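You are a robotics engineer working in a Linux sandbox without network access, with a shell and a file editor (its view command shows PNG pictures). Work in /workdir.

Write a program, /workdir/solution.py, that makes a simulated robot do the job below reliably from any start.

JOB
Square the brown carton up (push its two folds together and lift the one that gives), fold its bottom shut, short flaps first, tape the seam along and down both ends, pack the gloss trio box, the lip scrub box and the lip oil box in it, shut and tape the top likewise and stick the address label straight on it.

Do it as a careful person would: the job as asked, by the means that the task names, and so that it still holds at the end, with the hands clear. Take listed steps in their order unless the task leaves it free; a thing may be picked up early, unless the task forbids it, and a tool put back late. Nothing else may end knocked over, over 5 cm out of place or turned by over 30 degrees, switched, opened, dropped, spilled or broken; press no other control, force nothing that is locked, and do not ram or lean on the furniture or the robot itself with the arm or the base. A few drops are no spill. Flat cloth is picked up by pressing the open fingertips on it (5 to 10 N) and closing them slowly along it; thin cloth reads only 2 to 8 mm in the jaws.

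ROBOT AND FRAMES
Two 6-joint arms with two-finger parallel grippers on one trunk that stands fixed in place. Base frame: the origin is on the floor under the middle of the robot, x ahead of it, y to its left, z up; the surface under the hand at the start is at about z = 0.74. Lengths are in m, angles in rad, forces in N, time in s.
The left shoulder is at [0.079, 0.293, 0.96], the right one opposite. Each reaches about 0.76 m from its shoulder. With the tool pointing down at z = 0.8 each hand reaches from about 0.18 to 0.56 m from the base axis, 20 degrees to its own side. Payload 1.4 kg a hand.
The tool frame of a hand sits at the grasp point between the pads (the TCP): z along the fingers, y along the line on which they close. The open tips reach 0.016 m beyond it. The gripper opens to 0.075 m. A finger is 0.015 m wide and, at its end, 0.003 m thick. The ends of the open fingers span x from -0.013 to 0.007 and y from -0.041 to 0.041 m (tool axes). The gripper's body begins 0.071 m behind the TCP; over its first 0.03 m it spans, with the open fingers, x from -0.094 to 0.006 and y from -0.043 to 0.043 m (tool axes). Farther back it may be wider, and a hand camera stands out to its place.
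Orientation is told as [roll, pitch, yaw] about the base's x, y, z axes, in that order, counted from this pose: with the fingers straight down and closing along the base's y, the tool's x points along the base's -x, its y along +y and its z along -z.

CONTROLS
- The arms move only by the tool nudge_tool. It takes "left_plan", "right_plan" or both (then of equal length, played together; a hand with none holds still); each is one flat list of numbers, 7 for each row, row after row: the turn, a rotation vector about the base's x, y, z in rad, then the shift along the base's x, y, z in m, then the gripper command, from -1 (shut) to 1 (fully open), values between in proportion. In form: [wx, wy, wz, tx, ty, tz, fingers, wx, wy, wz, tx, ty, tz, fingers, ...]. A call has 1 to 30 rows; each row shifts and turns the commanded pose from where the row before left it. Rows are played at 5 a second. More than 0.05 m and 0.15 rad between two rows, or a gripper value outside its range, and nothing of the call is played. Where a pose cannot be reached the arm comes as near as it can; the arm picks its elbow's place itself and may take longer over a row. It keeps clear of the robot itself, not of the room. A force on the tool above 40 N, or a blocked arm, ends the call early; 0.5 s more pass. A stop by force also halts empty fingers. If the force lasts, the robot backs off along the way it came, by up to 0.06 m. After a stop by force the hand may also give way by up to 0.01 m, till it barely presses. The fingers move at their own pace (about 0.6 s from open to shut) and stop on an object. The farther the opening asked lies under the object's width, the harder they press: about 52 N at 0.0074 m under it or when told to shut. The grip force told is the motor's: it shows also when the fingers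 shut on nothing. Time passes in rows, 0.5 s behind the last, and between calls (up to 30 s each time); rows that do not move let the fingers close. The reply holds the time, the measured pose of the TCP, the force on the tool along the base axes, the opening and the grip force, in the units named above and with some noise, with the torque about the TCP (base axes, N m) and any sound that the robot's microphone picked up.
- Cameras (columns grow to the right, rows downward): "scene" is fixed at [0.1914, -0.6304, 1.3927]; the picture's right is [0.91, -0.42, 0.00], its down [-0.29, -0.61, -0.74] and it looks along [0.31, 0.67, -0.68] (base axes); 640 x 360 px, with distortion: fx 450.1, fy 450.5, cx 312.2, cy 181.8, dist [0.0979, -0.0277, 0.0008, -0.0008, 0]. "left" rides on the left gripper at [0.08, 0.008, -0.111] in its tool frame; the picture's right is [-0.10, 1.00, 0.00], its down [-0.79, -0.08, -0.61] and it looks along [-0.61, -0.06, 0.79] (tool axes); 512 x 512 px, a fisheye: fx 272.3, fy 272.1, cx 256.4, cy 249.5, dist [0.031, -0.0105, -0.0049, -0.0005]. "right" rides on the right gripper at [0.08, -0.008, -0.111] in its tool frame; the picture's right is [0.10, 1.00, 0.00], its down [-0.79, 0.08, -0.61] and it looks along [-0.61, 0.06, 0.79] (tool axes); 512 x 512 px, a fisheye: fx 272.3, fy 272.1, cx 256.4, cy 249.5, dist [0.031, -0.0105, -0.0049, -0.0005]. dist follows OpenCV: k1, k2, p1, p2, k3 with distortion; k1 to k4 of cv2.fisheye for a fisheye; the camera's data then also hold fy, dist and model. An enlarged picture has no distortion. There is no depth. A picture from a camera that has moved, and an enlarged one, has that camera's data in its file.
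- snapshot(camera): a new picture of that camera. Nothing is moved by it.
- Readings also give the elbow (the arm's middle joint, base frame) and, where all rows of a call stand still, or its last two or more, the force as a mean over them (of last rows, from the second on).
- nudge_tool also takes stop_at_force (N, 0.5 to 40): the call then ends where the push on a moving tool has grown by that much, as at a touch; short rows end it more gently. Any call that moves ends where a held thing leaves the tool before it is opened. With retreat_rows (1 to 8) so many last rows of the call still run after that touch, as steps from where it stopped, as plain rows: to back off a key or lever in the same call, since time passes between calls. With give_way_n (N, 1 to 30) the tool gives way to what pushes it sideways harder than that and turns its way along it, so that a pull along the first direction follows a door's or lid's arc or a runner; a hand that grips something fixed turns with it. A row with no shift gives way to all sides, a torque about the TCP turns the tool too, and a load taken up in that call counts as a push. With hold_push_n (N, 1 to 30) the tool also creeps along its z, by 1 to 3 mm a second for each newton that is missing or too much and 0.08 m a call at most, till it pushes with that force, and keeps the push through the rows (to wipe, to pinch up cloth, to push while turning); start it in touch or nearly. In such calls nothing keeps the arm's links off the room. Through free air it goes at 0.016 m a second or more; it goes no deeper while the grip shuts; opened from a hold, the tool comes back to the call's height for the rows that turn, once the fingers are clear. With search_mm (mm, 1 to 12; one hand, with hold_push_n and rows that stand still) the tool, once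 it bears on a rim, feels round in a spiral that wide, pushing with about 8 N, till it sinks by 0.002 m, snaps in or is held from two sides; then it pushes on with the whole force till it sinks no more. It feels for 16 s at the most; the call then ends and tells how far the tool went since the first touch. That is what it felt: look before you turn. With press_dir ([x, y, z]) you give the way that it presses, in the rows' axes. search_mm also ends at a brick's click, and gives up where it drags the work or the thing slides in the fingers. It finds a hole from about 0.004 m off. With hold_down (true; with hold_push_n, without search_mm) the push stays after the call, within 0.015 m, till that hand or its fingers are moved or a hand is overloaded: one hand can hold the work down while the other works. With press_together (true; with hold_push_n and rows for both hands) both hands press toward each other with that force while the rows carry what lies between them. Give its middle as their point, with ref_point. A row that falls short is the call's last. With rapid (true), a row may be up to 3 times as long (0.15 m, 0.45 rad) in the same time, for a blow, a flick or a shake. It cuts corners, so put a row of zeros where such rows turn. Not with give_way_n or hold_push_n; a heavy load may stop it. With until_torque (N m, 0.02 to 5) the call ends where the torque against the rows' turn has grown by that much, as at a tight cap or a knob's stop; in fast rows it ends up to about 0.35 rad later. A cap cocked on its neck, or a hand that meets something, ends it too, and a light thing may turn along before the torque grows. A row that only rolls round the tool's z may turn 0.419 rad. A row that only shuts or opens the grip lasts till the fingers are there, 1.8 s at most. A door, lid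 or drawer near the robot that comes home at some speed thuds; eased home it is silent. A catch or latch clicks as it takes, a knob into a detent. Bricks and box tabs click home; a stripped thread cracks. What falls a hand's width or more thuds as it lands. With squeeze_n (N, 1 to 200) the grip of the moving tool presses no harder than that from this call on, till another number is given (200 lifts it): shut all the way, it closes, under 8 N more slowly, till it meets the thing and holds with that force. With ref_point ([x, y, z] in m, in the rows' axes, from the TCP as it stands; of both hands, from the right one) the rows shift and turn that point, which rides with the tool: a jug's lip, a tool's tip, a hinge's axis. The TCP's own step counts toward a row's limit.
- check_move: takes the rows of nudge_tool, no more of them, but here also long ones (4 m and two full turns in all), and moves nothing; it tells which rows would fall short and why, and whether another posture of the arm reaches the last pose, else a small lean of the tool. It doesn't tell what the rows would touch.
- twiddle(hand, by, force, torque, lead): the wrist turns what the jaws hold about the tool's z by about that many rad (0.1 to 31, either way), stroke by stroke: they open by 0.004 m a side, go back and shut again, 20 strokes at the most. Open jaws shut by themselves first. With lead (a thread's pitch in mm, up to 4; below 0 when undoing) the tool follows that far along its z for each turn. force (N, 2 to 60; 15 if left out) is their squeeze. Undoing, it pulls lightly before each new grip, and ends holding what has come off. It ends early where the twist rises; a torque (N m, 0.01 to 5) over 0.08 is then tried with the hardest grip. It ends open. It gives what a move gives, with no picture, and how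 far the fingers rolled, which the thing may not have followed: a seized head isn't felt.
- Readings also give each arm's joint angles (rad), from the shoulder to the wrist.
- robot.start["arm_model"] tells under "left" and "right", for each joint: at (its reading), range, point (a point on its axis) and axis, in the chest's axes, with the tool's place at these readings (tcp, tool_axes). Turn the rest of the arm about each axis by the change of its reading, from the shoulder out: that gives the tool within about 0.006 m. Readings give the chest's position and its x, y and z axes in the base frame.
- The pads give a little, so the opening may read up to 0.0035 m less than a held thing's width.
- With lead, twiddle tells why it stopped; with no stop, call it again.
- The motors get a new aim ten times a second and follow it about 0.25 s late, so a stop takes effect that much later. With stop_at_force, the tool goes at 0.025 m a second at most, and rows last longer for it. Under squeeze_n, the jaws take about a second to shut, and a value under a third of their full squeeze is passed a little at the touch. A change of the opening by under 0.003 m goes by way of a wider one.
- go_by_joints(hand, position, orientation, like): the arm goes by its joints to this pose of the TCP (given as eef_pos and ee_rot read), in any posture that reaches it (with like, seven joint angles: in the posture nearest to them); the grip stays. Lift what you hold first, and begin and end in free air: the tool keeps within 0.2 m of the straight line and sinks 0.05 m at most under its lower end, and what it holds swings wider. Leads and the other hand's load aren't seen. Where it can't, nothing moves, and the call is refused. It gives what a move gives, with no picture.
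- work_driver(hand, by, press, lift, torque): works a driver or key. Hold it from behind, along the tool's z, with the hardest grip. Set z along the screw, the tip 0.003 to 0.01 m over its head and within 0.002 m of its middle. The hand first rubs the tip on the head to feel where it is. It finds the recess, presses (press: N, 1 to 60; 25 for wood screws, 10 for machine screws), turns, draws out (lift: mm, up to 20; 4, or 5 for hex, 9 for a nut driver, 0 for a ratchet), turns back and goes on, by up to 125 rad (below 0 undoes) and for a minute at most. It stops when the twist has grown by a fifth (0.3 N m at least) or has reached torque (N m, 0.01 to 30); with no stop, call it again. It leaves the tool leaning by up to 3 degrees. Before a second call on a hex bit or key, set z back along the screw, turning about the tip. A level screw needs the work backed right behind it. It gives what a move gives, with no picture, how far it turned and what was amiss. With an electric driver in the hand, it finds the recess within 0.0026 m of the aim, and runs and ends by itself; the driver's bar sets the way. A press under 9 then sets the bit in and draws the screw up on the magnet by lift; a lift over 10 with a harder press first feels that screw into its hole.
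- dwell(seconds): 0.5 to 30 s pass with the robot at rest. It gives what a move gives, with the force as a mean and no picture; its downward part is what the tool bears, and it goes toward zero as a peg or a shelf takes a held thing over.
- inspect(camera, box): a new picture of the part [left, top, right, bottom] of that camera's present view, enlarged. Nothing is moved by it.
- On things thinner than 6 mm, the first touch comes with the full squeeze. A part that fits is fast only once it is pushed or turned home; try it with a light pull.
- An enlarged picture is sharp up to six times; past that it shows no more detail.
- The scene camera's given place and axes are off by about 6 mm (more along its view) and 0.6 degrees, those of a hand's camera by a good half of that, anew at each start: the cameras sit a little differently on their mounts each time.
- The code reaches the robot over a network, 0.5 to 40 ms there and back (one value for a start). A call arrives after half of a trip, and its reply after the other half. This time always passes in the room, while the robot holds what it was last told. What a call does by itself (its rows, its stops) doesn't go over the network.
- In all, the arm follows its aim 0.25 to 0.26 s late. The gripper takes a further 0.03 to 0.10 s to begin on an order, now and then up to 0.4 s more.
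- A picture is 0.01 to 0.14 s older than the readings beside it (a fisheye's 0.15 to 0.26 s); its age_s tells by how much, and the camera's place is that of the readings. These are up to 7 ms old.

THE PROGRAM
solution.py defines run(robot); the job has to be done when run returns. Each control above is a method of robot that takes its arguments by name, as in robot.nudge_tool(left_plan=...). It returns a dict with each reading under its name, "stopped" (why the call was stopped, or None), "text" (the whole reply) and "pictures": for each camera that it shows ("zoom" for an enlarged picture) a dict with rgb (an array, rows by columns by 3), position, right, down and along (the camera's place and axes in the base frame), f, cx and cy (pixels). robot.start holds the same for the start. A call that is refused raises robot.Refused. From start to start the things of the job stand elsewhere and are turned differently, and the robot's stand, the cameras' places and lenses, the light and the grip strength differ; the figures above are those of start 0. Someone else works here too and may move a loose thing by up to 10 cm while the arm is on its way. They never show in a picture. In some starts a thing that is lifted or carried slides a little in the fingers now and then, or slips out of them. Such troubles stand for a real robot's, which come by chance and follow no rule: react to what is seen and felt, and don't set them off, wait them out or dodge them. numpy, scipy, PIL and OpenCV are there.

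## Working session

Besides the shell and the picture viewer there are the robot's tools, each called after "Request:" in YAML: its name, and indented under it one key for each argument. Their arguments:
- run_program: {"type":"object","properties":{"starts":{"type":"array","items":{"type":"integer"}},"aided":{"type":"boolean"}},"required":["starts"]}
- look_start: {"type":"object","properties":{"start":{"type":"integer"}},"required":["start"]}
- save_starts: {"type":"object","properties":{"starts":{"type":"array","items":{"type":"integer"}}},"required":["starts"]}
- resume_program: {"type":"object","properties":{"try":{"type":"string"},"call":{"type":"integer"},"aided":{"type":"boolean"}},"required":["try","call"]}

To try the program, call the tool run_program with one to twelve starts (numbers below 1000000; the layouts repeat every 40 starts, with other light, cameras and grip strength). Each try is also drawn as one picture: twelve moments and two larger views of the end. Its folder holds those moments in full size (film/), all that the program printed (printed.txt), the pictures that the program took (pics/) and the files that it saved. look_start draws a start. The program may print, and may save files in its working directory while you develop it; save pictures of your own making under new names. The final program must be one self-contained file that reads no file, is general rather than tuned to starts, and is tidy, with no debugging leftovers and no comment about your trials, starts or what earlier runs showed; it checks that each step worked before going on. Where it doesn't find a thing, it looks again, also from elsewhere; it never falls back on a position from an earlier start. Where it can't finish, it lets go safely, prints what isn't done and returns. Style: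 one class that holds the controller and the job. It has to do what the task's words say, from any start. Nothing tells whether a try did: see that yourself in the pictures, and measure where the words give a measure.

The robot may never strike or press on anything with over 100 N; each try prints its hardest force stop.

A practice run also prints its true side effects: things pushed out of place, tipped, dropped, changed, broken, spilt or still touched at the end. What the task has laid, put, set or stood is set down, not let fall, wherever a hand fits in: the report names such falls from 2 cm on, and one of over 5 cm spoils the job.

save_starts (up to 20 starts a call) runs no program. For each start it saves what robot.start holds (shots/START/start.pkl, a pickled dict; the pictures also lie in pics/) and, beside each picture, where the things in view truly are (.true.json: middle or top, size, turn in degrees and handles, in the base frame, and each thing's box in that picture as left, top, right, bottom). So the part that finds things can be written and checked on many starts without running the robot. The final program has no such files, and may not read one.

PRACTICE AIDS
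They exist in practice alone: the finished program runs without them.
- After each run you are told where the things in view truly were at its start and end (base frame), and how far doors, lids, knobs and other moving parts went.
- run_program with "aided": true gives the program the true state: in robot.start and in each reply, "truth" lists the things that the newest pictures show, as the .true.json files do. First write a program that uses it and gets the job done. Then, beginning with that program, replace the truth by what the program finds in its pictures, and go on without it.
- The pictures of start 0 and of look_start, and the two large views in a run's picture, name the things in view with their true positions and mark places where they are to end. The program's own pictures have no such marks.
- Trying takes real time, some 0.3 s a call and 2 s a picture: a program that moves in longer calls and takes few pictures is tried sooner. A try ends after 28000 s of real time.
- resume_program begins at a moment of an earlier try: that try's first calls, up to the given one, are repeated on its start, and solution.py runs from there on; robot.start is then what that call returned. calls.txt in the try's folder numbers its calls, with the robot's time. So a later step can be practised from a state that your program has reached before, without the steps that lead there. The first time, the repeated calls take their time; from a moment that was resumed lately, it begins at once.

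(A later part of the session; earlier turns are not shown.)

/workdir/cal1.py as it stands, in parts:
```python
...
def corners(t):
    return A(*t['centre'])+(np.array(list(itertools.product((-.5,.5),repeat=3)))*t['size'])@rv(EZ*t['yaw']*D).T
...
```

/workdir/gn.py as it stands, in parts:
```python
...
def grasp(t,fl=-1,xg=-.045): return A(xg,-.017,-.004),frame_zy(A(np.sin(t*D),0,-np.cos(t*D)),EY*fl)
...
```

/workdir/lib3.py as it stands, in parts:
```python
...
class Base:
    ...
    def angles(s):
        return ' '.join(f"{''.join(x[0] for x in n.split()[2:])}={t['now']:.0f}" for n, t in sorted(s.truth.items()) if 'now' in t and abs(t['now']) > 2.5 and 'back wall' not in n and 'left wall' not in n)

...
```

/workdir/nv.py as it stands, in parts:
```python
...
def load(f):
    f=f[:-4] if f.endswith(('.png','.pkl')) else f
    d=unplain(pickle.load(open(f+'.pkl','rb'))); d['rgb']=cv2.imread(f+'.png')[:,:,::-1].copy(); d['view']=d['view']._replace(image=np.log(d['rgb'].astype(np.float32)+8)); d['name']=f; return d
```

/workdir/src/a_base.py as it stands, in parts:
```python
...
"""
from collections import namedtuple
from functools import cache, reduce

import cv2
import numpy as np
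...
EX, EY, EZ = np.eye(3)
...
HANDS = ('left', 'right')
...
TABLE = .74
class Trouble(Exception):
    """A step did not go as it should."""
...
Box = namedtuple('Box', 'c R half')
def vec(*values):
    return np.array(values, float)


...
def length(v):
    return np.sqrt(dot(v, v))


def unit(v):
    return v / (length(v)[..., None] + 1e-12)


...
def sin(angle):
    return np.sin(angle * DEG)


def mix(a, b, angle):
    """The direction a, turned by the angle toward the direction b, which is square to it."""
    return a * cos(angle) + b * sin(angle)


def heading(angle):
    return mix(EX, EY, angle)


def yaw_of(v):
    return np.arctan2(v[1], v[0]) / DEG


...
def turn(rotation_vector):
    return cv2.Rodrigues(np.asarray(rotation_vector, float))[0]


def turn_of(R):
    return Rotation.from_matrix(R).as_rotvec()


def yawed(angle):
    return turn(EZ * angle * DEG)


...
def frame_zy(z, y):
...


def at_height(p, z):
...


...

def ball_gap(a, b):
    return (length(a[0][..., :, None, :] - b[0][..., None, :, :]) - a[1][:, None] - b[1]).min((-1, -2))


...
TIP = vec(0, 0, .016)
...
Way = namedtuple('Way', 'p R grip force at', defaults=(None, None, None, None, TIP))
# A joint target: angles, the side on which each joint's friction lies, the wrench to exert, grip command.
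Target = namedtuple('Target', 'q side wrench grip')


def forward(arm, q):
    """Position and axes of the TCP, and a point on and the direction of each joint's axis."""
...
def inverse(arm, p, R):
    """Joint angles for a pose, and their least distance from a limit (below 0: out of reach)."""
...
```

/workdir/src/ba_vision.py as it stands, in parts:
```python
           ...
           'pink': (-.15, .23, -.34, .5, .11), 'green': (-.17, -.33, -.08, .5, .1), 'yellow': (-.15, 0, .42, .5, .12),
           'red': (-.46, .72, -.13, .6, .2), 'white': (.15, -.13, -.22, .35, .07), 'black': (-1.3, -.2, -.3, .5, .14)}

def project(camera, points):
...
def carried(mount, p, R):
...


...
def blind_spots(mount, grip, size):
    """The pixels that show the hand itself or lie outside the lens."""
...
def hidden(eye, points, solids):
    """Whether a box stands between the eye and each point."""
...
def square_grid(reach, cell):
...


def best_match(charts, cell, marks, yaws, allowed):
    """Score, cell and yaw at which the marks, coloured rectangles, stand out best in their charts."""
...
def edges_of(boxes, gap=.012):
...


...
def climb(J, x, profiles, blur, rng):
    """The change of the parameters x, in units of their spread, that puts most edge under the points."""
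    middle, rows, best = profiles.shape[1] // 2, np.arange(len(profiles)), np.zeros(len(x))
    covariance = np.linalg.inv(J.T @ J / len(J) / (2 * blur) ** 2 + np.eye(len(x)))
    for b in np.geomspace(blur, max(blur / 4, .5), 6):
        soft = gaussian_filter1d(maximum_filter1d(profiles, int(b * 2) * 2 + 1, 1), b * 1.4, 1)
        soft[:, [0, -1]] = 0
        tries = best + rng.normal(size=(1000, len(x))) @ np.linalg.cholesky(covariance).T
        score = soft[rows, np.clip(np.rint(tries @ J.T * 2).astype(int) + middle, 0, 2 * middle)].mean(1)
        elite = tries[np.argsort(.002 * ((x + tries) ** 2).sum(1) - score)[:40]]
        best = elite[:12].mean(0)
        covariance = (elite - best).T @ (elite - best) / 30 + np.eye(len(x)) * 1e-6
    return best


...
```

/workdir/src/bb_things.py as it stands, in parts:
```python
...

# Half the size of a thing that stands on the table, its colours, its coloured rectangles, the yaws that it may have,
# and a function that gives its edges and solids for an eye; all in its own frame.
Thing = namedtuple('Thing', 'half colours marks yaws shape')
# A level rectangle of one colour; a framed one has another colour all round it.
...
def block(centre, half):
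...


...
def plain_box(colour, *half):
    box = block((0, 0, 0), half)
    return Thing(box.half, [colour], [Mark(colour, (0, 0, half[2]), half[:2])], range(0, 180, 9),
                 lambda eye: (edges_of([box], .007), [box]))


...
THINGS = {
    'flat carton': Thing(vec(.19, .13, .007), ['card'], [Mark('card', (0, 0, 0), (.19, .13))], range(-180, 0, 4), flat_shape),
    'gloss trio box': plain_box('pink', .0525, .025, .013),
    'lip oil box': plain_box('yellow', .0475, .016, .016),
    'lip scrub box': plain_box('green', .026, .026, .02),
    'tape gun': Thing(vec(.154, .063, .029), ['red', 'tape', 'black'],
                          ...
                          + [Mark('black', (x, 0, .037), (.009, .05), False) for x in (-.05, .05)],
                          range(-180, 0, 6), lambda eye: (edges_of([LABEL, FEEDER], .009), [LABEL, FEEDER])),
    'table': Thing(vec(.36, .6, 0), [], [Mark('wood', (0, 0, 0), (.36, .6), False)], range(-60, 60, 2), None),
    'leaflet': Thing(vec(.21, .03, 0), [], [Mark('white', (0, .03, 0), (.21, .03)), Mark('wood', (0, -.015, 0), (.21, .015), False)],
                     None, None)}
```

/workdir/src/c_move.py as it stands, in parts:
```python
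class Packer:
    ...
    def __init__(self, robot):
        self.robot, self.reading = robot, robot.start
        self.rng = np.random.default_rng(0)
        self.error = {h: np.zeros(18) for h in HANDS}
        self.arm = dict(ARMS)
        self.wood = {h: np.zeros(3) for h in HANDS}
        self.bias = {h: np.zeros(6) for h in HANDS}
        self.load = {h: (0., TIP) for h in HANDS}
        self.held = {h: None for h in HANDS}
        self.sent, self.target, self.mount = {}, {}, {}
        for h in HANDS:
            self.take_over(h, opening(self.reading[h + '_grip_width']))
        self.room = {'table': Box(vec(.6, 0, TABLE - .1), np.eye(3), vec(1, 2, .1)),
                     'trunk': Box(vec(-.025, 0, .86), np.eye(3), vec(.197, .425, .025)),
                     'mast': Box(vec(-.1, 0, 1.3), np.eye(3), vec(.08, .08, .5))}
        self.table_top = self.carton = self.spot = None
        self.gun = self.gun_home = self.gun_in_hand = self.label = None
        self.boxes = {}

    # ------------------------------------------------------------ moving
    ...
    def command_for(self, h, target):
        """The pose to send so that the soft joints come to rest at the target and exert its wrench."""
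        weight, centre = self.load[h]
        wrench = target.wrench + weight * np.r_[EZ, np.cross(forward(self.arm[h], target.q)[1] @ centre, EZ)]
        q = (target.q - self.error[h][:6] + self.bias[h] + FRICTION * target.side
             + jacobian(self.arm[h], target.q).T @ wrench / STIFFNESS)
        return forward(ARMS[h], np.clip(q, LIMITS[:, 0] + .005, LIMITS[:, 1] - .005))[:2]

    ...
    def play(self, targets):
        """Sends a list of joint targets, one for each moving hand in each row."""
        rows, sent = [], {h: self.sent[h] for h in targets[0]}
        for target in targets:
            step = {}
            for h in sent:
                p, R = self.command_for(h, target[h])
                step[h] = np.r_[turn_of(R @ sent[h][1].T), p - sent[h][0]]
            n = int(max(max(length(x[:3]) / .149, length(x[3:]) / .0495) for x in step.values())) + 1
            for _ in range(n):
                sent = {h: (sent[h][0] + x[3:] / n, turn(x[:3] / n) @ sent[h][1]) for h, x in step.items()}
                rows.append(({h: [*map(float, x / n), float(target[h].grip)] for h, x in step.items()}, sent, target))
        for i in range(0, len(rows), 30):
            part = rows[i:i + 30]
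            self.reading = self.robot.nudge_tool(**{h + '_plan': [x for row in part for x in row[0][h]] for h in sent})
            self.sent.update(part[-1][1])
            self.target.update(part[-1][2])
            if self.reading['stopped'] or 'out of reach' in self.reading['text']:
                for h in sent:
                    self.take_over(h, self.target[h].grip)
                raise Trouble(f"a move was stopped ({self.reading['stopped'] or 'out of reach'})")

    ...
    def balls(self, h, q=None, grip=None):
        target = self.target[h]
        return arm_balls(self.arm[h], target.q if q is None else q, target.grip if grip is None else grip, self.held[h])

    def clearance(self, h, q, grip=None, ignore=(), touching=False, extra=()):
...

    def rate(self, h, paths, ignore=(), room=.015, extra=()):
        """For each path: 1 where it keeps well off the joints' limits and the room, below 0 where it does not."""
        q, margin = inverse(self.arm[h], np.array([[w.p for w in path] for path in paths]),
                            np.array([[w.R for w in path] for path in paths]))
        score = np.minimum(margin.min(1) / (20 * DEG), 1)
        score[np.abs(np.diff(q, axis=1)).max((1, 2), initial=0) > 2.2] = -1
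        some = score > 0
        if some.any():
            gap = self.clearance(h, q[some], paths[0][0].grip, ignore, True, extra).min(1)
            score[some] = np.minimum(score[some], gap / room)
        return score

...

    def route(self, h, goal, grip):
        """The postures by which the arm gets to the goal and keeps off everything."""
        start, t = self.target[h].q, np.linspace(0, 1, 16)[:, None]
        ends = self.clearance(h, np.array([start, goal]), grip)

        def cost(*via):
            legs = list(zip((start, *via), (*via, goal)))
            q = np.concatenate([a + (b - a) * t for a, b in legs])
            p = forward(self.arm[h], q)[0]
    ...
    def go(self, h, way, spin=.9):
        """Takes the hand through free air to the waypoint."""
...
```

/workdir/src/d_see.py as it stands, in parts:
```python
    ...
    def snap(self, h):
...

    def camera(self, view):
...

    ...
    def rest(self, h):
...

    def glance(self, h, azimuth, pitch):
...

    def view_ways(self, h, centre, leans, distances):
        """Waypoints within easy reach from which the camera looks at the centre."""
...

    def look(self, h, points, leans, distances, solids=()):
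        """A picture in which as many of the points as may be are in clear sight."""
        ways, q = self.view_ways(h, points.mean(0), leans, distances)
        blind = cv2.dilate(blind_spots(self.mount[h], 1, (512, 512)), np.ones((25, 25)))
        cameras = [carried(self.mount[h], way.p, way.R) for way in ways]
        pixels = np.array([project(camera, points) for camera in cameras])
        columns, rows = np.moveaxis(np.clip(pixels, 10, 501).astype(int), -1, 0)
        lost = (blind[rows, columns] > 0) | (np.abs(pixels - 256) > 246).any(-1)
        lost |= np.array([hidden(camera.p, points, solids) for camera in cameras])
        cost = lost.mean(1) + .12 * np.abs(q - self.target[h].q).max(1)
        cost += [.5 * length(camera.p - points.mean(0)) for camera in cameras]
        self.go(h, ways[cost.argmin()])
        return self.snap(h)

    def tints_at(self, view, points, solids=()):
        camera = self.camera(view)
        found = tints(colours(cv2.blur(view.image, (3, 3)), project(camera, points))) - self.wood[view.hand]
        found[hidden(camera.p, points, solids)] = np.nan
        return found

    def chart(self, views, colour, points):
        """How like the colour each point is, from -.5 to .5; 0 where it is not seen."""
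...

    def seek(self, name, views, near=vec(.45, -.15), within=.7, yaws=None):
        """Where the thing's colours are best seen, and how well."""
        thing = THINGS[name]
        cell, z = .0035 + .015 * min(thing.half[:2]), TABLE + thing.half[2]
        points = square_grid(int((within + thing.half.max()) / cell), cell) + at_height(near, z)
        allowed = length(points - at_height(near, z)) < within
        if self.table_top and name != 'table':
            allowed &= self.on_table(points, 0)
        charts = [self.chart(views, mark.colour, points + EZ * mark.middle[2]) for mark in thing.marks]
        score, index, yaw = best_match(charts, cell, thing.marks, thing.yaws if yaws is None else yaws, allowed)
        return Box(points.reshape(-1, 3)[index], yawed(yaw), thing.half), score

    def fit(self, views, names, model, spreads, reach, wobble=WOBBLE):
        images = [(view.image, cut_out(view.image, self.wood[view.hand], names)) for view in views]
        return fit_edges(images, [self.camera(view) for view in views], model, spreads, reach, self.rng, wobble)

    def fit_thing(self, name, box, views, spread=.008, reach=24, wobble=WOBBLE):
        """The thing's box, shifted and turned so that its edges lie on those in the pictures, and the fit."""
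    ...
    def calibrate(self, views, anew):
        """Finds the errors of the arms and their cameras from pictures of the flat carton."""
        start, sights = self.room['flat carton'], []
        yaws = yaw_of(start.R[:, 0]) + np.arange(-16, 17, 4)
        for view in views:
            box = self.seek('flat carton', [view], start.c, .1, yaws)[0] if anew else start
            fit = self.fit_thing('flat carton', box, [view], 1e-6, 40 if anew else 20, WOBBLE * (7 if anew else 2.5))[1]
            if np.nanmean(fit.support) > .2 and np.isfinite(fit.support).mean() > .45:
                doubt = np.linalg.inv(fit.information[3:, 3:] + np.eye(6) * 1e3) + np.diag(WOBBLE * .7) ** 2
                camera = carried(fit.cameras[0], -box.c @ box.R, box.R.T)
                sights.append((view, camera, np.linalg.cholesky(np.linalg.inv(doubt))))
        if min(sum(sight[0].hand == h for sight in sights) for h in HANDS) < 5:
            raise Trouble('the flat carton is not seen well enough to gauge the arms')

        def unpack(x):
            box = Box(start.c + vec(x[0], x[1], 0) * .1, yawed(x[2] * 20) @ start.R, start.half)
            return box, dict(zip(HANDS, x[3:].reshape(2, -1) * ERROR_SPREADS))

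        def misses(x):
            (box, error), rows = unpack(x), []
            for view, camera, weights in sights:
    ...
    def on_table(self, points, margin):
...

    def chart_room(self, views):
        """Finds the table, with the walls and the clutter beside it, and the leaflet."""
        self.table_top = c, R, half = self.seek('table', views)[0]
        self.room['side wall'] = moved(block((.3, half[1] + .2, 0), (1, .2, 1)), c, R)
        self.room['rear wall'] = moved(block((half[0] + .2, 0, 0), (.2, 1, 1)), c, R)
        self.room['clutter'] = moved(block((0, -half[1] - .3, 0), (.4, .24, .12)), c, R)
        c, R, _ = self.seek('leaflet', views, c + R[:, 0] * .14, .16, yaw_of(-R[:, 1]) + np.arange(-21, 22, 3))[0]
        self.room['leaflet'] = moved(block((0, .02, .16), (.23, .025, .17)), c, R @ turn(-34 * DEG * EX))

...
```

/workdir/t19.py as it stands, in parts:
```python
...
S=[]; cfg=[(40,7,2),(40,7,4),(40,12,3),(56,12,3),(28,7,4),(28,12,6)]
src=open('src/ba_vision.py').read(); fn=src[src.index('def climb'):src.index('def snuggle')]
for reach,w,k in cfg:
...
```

View /workdir/v/m.png

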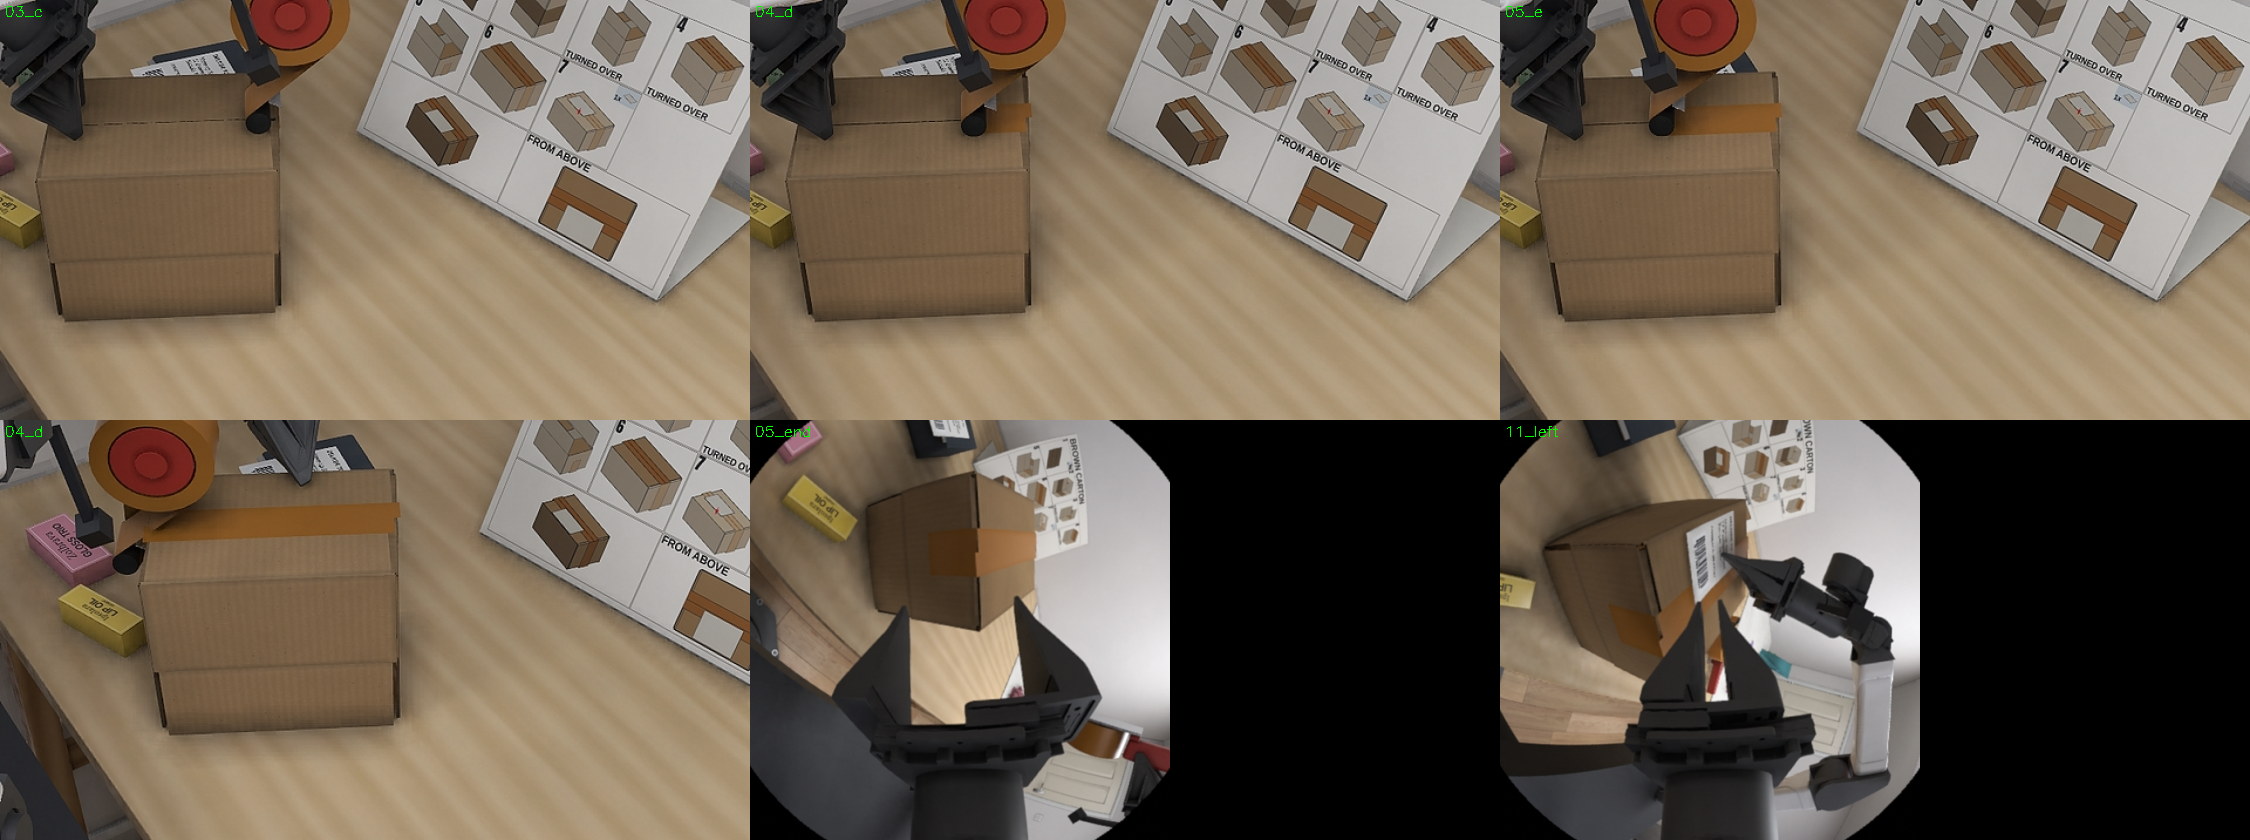

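```bash
cd /workdir; python3 - <<'E'
import re
def sub(f,a,b,n=1):
    s=open('src/'+f).read(); assert a in s,(f,a); open('src/'+f,'w').write(s.replace(a,b) if n==0 else s.replace(a,b,n))
sub('ba_vision.py','(2 * blur) ** 2','(3 * blur) ** 2')
sub('ba_vision.py',"(-1.3, -.2, -.3, .5, .14)","(-1.2, -.15, -.25, .5, .14)")
sub('a_base.py','from collections import','import re\nfrom collections import')
sub('a_base.py','def ball_gap','''def corners(box):
    return box.c + (box.half * list(product((-1, 1), repeat=3))) @ box.R.T


def ball_gap''')
sub('a_base.py','from functools import cache, reduce\n','from functools import cache, reduce\nfrom itertools import product\n')
s=open('src/bb_things.py').read()
s=s.replace("the yaws that it may have,","the turns at which it is sought,").replace("'half colours marks yaws shape'","'half colours marks turns shape'")
s=s.replace("range(0, 180, 9),\n                 lambda eye: (edges_of([box], .007), [box]))","np.arange(-90, 90, 9) * (.5 if half[0] == half[1] else 1),\n                 lambda eye: (edges_of([box], .007), [box]))")
s=s.replace("range(-180, 0, 4), flat_shape","range(-88, 90, 4), flat_shape").replace("range(-180, 0, 6), lambda","range(-90, 90, 6), lambda")
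s=s.replace("                     None, None)}","                     range(-21, 22, 3), None)}")
s+='''
# The set-up carton: the middle of its walls; its axes, along its long walls, across them and along the tube; how far
# it is off square; and the angles of the two short and the two long flaps, at the upper and at the lower end.
Carton = namedtuple('Carton', 'c R skew flaps')
BOARD, FLAP, TOP = .0035, .08, .0535
OPEN, SHUT = (0, 0, 0, 0), (90, 90, 90, 90)


def panels(carton):
    """The carton's walls and flaps, by name."""
    (u, f, w), found = carton.R.T, {}
    across, square = mix(f, u, carton.skew), mix(u, -f, carton.skew)
    for i, (middle, inward) in enumerate(((u * .11, -square), (u * -.11, square), (across * .08, -f), (across * -.08, f))):
        kind, width, height = ('short', .08, .0465) if i < 2 else ('long', .11, .05)
        side = np.cross(w, inward)
        found[f'carton wall {i}'] = Box(carton.c + middle - inward * BOARD / 2, np.stack([inward, side, w], 1),
                                        vec(BOARD / 2, width + .002, height))
        for end, out, angle in zip(('upper', 'lower'), (w, -w), carton.flaps[:, i]):
            along, face = mix(out, inward, angle), mix(inward, -out, angle)
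            found[f'carton {end} {kind} flap {i}'] = Box(
                carton.c + middle + out * height + along * FLAP / 2 - face * BOARD / 2,
                np.stack([face, side, along], 1), vec(BOARD / 2, width - .002, FLAP / 2))
    return found


def settled(carton):
    """The carton, set down on the table."""
    lowest = min(box.c[2] - np.abs(box.R[2]) @ box.half for box in panels(carton).values())
    return carton._replace(c=carton.c + EZ * (TABLE - lowest))


def lying(flat, skew):
    """The tube that the flat carton makes when its lower wall stays in place."""
    u, w, _ = flat.R.T
    return settled(Carton(flat.c - u * .08 * (1 + sin(skew)), np.c_[u, -EZ, w], skew, np.zeros((2, 4))))


def standing(c, yaw, upper, lower):
    return settled(Carton(c, yawed(yaw), 0, vec(upper, lower)))


def on(box, grasp, lift=0, force=None):
    """The waypoint for a grasp that is given in the frame of the box."""
    return Way(box.c + box.R @ grasp.p + EZ * lift, box.R @ grasp.R, grasp.grip, force)


def between(a, b, share):
    """The box that is part of the way from a to b."""
    return Box(a.c + (b.c - a.c) * share, turn(turn_of(b.R @ a.R.T) * share) @ a.R, a.half)


def apart(a, b):
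    """How far the farthest corner of a box lies from where it was."""
    return length(corners(a) - corners(b)).max()


def grasps_on(name, leans):
    """The ways to take a small box across its width, in its own frame."""
    half = THINGS[name].half
    return [Way(EZ * (.024 - half[2]), frame_zy(mix(-EZ, heading(yaw), lean), heading(yaw + 90)), 1)
            for lean in leans for yaw in range(0, 360, 90 if half[0] == half[1] else 180)]


def gun_grasps(side):
    """The ways to take the gun's handle: with the hand's camera toward the nose (-1) or away from it (1)."""
    return [Way(vec(-.045, -.017, -.004), frame_zy(mix(-EZ, EX, lean), EY * side), .6)
            for lean in ((15, 20, 10) if side < 0 else (0, 10, 20, 30))]
'''
open('src/bb_things.py','w').write(s)

sub('c_move.py',"""        self.table_top = self.carton = self.spot = None
        self.gun = self.gun_home = self.gun_in_hand = self.label = None
        self.boxes = {}
""","""        self.table_top = self.carton = self.gun_home = self.zone = None
        self.spots, self.heard = {}, ''
""")
sub('c_move.py',"""        self.load = {h: (0., TIP) for h in HANDS}
        self.held = {h: None for h in HANDS}
""","""        self.held = {h: None for h in HANDS}
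""")
sub('c_move.py',"""        weight, centre = self.load[h]
        wrench = target.wrench + weight * np.r_[EZ, np.cross(forward(self.arm[h], target.q)[1] @ centre, EZ)]
""","""        wrench, held = target.wrench, self.held[h]
        if held:
            wrench = wrench + held.weight * np.r_[EZ, np.cross(forward(self.arm[h], target.q)[1] @ held.balls[:, :3].mean(0), EZ)]
""")
sub('c_move.py',"target.grip if grip is None else grip, self.held[h])","target.grip if grip is None else grip,\n                         self.held[h] and self.held[h].balls)")
sub('c_move.py',"""            self.target.update(part[-1][2])
""","""            self.target.update(part[-1][2])
            self.heard += ''.join(re.findall('heard: .*', self.reading['text']))
""")
sub('c_move.py',"""    def rate(self, h, paths""","""    def postures(self, h, paths):
        return inverse(self.arm[h], np.array([[way.p for way in path] for path in paths]),
                       np.array([[way.R for way in path] for path in paths]))

    def rate(self, h, paths""")
sub('c_move.py',"""        q, margin = inverse(self.arm[h], np.array([[w.p for w in path] for path in paths]),
                            np.array([[w.R for w in path] for path in paths]))
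""","""        q, margin = self.postures(h, paths)
""")
sub('c_move.py',"""    def route(self""","""    def choose_pair(self, options, path_of, ignore=(), room=.015):
        \"\"\"For each hand the option whose path rates best while the other hand follows its own.\"\"\"
        kept, scores, balls = [], [], []
        for h in HANDS:
            paths = [path_of(h, option) for option in options[h]]
            score = self.rate(h, paths, ignore + ('arm',), room) - np.linspace(0, .3, len(paths))
            best = np.argsort(-score)[:30]
            kept.append([options[h][i] for i in best])
            scores.append(score[best])
            balls.append(self.balls(h, self.postures(h, [paths[i] for i in best])[0], paths[0][0].grip))
        gaps = np.array([ball_gap((centres, balls[0][1]), balls[1]).min(-1) for centres in balls[0][0]])
        worst = np.minimum(np.minimum.outer(*scores), gaps / .025)
        i, j = np.unravel_index(np.argmax(worst + .1 * np.add.outer(*scores)), worst.shape)
        if worst[i, j] < -.4:
            raise Trouble('the two hands find no room for their work')
        return {'left': kept[0][i], 'right': kept[1][j]}

    def route(self""")
sub('a_base.py',"""Target = namedtuple('Target', 'q side wrench grip')
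""","""Target = namedtuple('Target', 'q side wrench grip')
# What a hand holds: its name, the grasp in its frame, the balls that cover it in the tool's frame, and its weight.
Load = namedtuple('Load', 'name grasp balls weight')
""")

s=open('src/d_see.py').read()
a=s.index("    def look(self"); b=s.index("    def tints_at")
s=s[:a]+'''    def look(self, h, points, leans=(0, 60), ignore=()):
        """A picture in which as many of the points as may be are in clear sight."""
        centre = points.mean(0)
        ways, q = self.view_ways(h, centre, leans, length(points - centre).max() + vec(.13, .33))
        blind = cv2.dilate(blind_spots(self.mount[h], 1, (512, 512)), np.ones((25, 25)))
        cameras = [carried(self.mount[h], way.p, way.R) for way in ways]
        pixels = np.array([project(camera, points) for camera in cameras])
        columns, rows = np.moveaxis(np.clip(pixels, 10, 501).astype(int), -1, 0)
        lost = (blind[rows, columns] > 0) | (np.abs(pixels - 256) > 246).any(-1)
        solids = [box for name, box in self.room.items() if not name.startswith(('table', *ignore))]
        lost |= np.array([hidden(camera.p, points, solids) for camera in cameras])
        rays = np.array([camera.p - centre for camera in cameras])
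        cost = lost.mean(1) + .12 * np.abs(q - self.target[h].q).max(1) + .7 * length(rays) - .3 * unit(rays)[:, 2]
        self.go(h, ways[cost.argmin()])
        return self.snap(h)

'''+s[b:]
a=s.index("    def seek(self"); b=s.index("    def fit(self")
s=s[:a]+'''    def seek(self, name, views, guess, within, turns=None):
        """Where the thing's colours are best seen round the guess, and how well."""
        thing = THINGS[name]
        cell, middle = .0035 + .015 * min(thing.half[:2]), at_height(guess.c, TABLE + thing.half[2])
        points = square_grid(int((within + thing.half.max()) / cell), cell) + middle
        allowed = length(points - middle) < within
        charts = [self.chart(views, mark.colour, points + EZ * mark.middle[2]) for mark in thing.marks]
        if name == 'table':
            charts = [np.maximum(charts[0], -.1)]
        else:
            allowed &= self.on_table(points, 0)
        yaws = yaw_of(guess.R[:, 0]) + vec(*(thing.turns if turns is None else turns))
        score, index, yaw = best_match(charts, cell, thing.marks, yaws, allowed)
        return Box(points.reshape(-1, 3)[index], yawed(yaw), thing.half), score

'''+s[b:]
s=s.replace("""        yaws = yaw_of(start.R[:, 0]) + np.arange(-16, 17, 4)
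""","").replace("self.seek('flat carton', [view], start.c, .1, yaws)","self.seek('flat carton', [view], start, .1, range(-16, 17, 4))").replace("(7 if anew","(12 if anew")
s=s.replace("""        if min(sum(sight[0].hand == h for sight in sights) for h in HANDS) < 5:
""","""        if min(sum(sight[0].hand == h for sight in sights) for h in HANDS) < 5:
""")
s=s.replace("self.seek('table', views)[0]","self.seek('table', views, block((.55, -.15, 0), (0, 0, 0)), .3)[0]")
s=s.replace("self.seek('leaflet', views, c + R[:, 0] * .14, .16, yaw_of(-R[:, 1]) + np.arange(-21, 22, 3))[0]","self.seek('leaflet', views, Box(c + R[:, 0] * .14, R @ yawed(-90), half), .16)[0]")
s+='''
    def overview(self, glances):
        self.rest('right')
        views = []
        for h in HANDS:
            views += [self.glance(h, *aim) for aim in glances[h]]
            self.rest(h)
        return views

    def find(self, name, views):
        """Seeks a thing all over the table, in further pictures if need be."""
        guess = self.room.get(name) or self.table_top._replace(R=self.table_top.R @ yawed(-90))
        for glances in (None, FURTHER_GLANCES):
            views += self.overview(glances) if glances else []
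            box, score = self.seek(name, views, guess._replace(c=self.table_top.c), .7)
            if score > .3:
                self.room[name] = box
                return
        raise Trouble(f'the {name} is not found')

    def recognize(self, name, views):
        """Takes the thing's place from pictures that show it from near by; tells whether it was where it was thought."""
        before = self.room[name]
        box, score = self.seek(name, views, before, .13)
        box, fit = self.fit_thing(name, box, views)
        if score < .25 or np.nanmean(fit.support) < .15:
            return None
        self.room[name] = box
        return apart(before, box)

    def locate(self, name, *hands):
        """Looks at a thing from near by, again if it has been moved, and all over the table if it is gone."""
        for _ in range(4):
            moved_by = self.recognize(name, [self.look(h, corners(self.room[name]), ignore=[name]) for h in hands])
            if moved_by is None:
                self.find(name, self.overview(GLANCES))
            elif moved_by < .045:
                return self.room[name]
        raise Trouble(f'the {name} is not seen clearly')

    def set_carton(self, carton):
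        self.carton = carton
        self.room.pop('flat carton', None)
        self.room.update(panels(carton))

    def fit_carton(self, guess, views, skew, flaps):
        """The carton that fits the pictures best; skew and flaps are the spreads of these angles."""
        def carton_at(x):
            return settled(Carton(guess.c + vec(x[0], x[1], 0), yawed(x[2]) @ guess.R, guess.skew + x[3],
                                  guess.flaps + vec(x[4:], OPEN)))

        def model(x, eye):
            boxes = panels(carton_at(x)).values()
            return edges_of(boxes, .016), boxes

        fit = self.fit(views, ['card', 'tape'], model, np.r_[.012, .012, 5, skew, np.ones(4) * flaps], 40)
        return carton_at(fit.x), np.nanmean(fit.support)

    def see_carton(self, hands=HANDS, skew=2, flaps=3):
        """Looks at the carton and takes its place and its angles from the pictures."""
        points = np.vstack([corners(box) for box in panels(self.carton).values()])
        views = [self.look(h, points, (15, 65), ['carton']) for h in hands]
        self.set_carton(self.fit_carton(self.carton, views, skew, flaps)[0])
        return views
'''
open('src/d_see.py','w').write(s)
E
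cat >> src/bb_things.py <<'E'


# Azimuth and pitch of the pictures that give the overview.
GLANCES = {'left': ((-40, 3), (-45, 36), (0, 14), (-5, 36)), 'right': ((-35, 8), (-30, 34), (20, 30), (35, 5))}
FURTHER_GLANCES = {'left': ((-70, 25), (-25, 25), (15, 0)), 'right': ((-5, 15), (50, 25), (75, 0))}

E
sed -i 's/^        self.sent, self.target, self.mount = {}, {}, {}$/&/' src/c_move.py; grep -n "self.mount" src/*.py | head
```

```text
src/c_move.py:13:        self.sent, self.target, self.mount = {}, {}, {}
src/d_see.py:8:        self.mount[h] = Camera((picture['position'] - p) @ R, R.T @ axes,
src/d_see.py:10:        view = View(h, inverse(ARMS[h], p, R)[0], self.mount[h], np.log(picture['rgb'].astype(np.float32) + 8))
src/d_see.py:52:        blind = cv2.dilate(blind_spots(self.mount[h], 1, (512, 512)), np.ones((25, 25)))
src/d_see.py:53:        cameras = [carried(self.mount[h], way.p, way.R) for way in ways]
```

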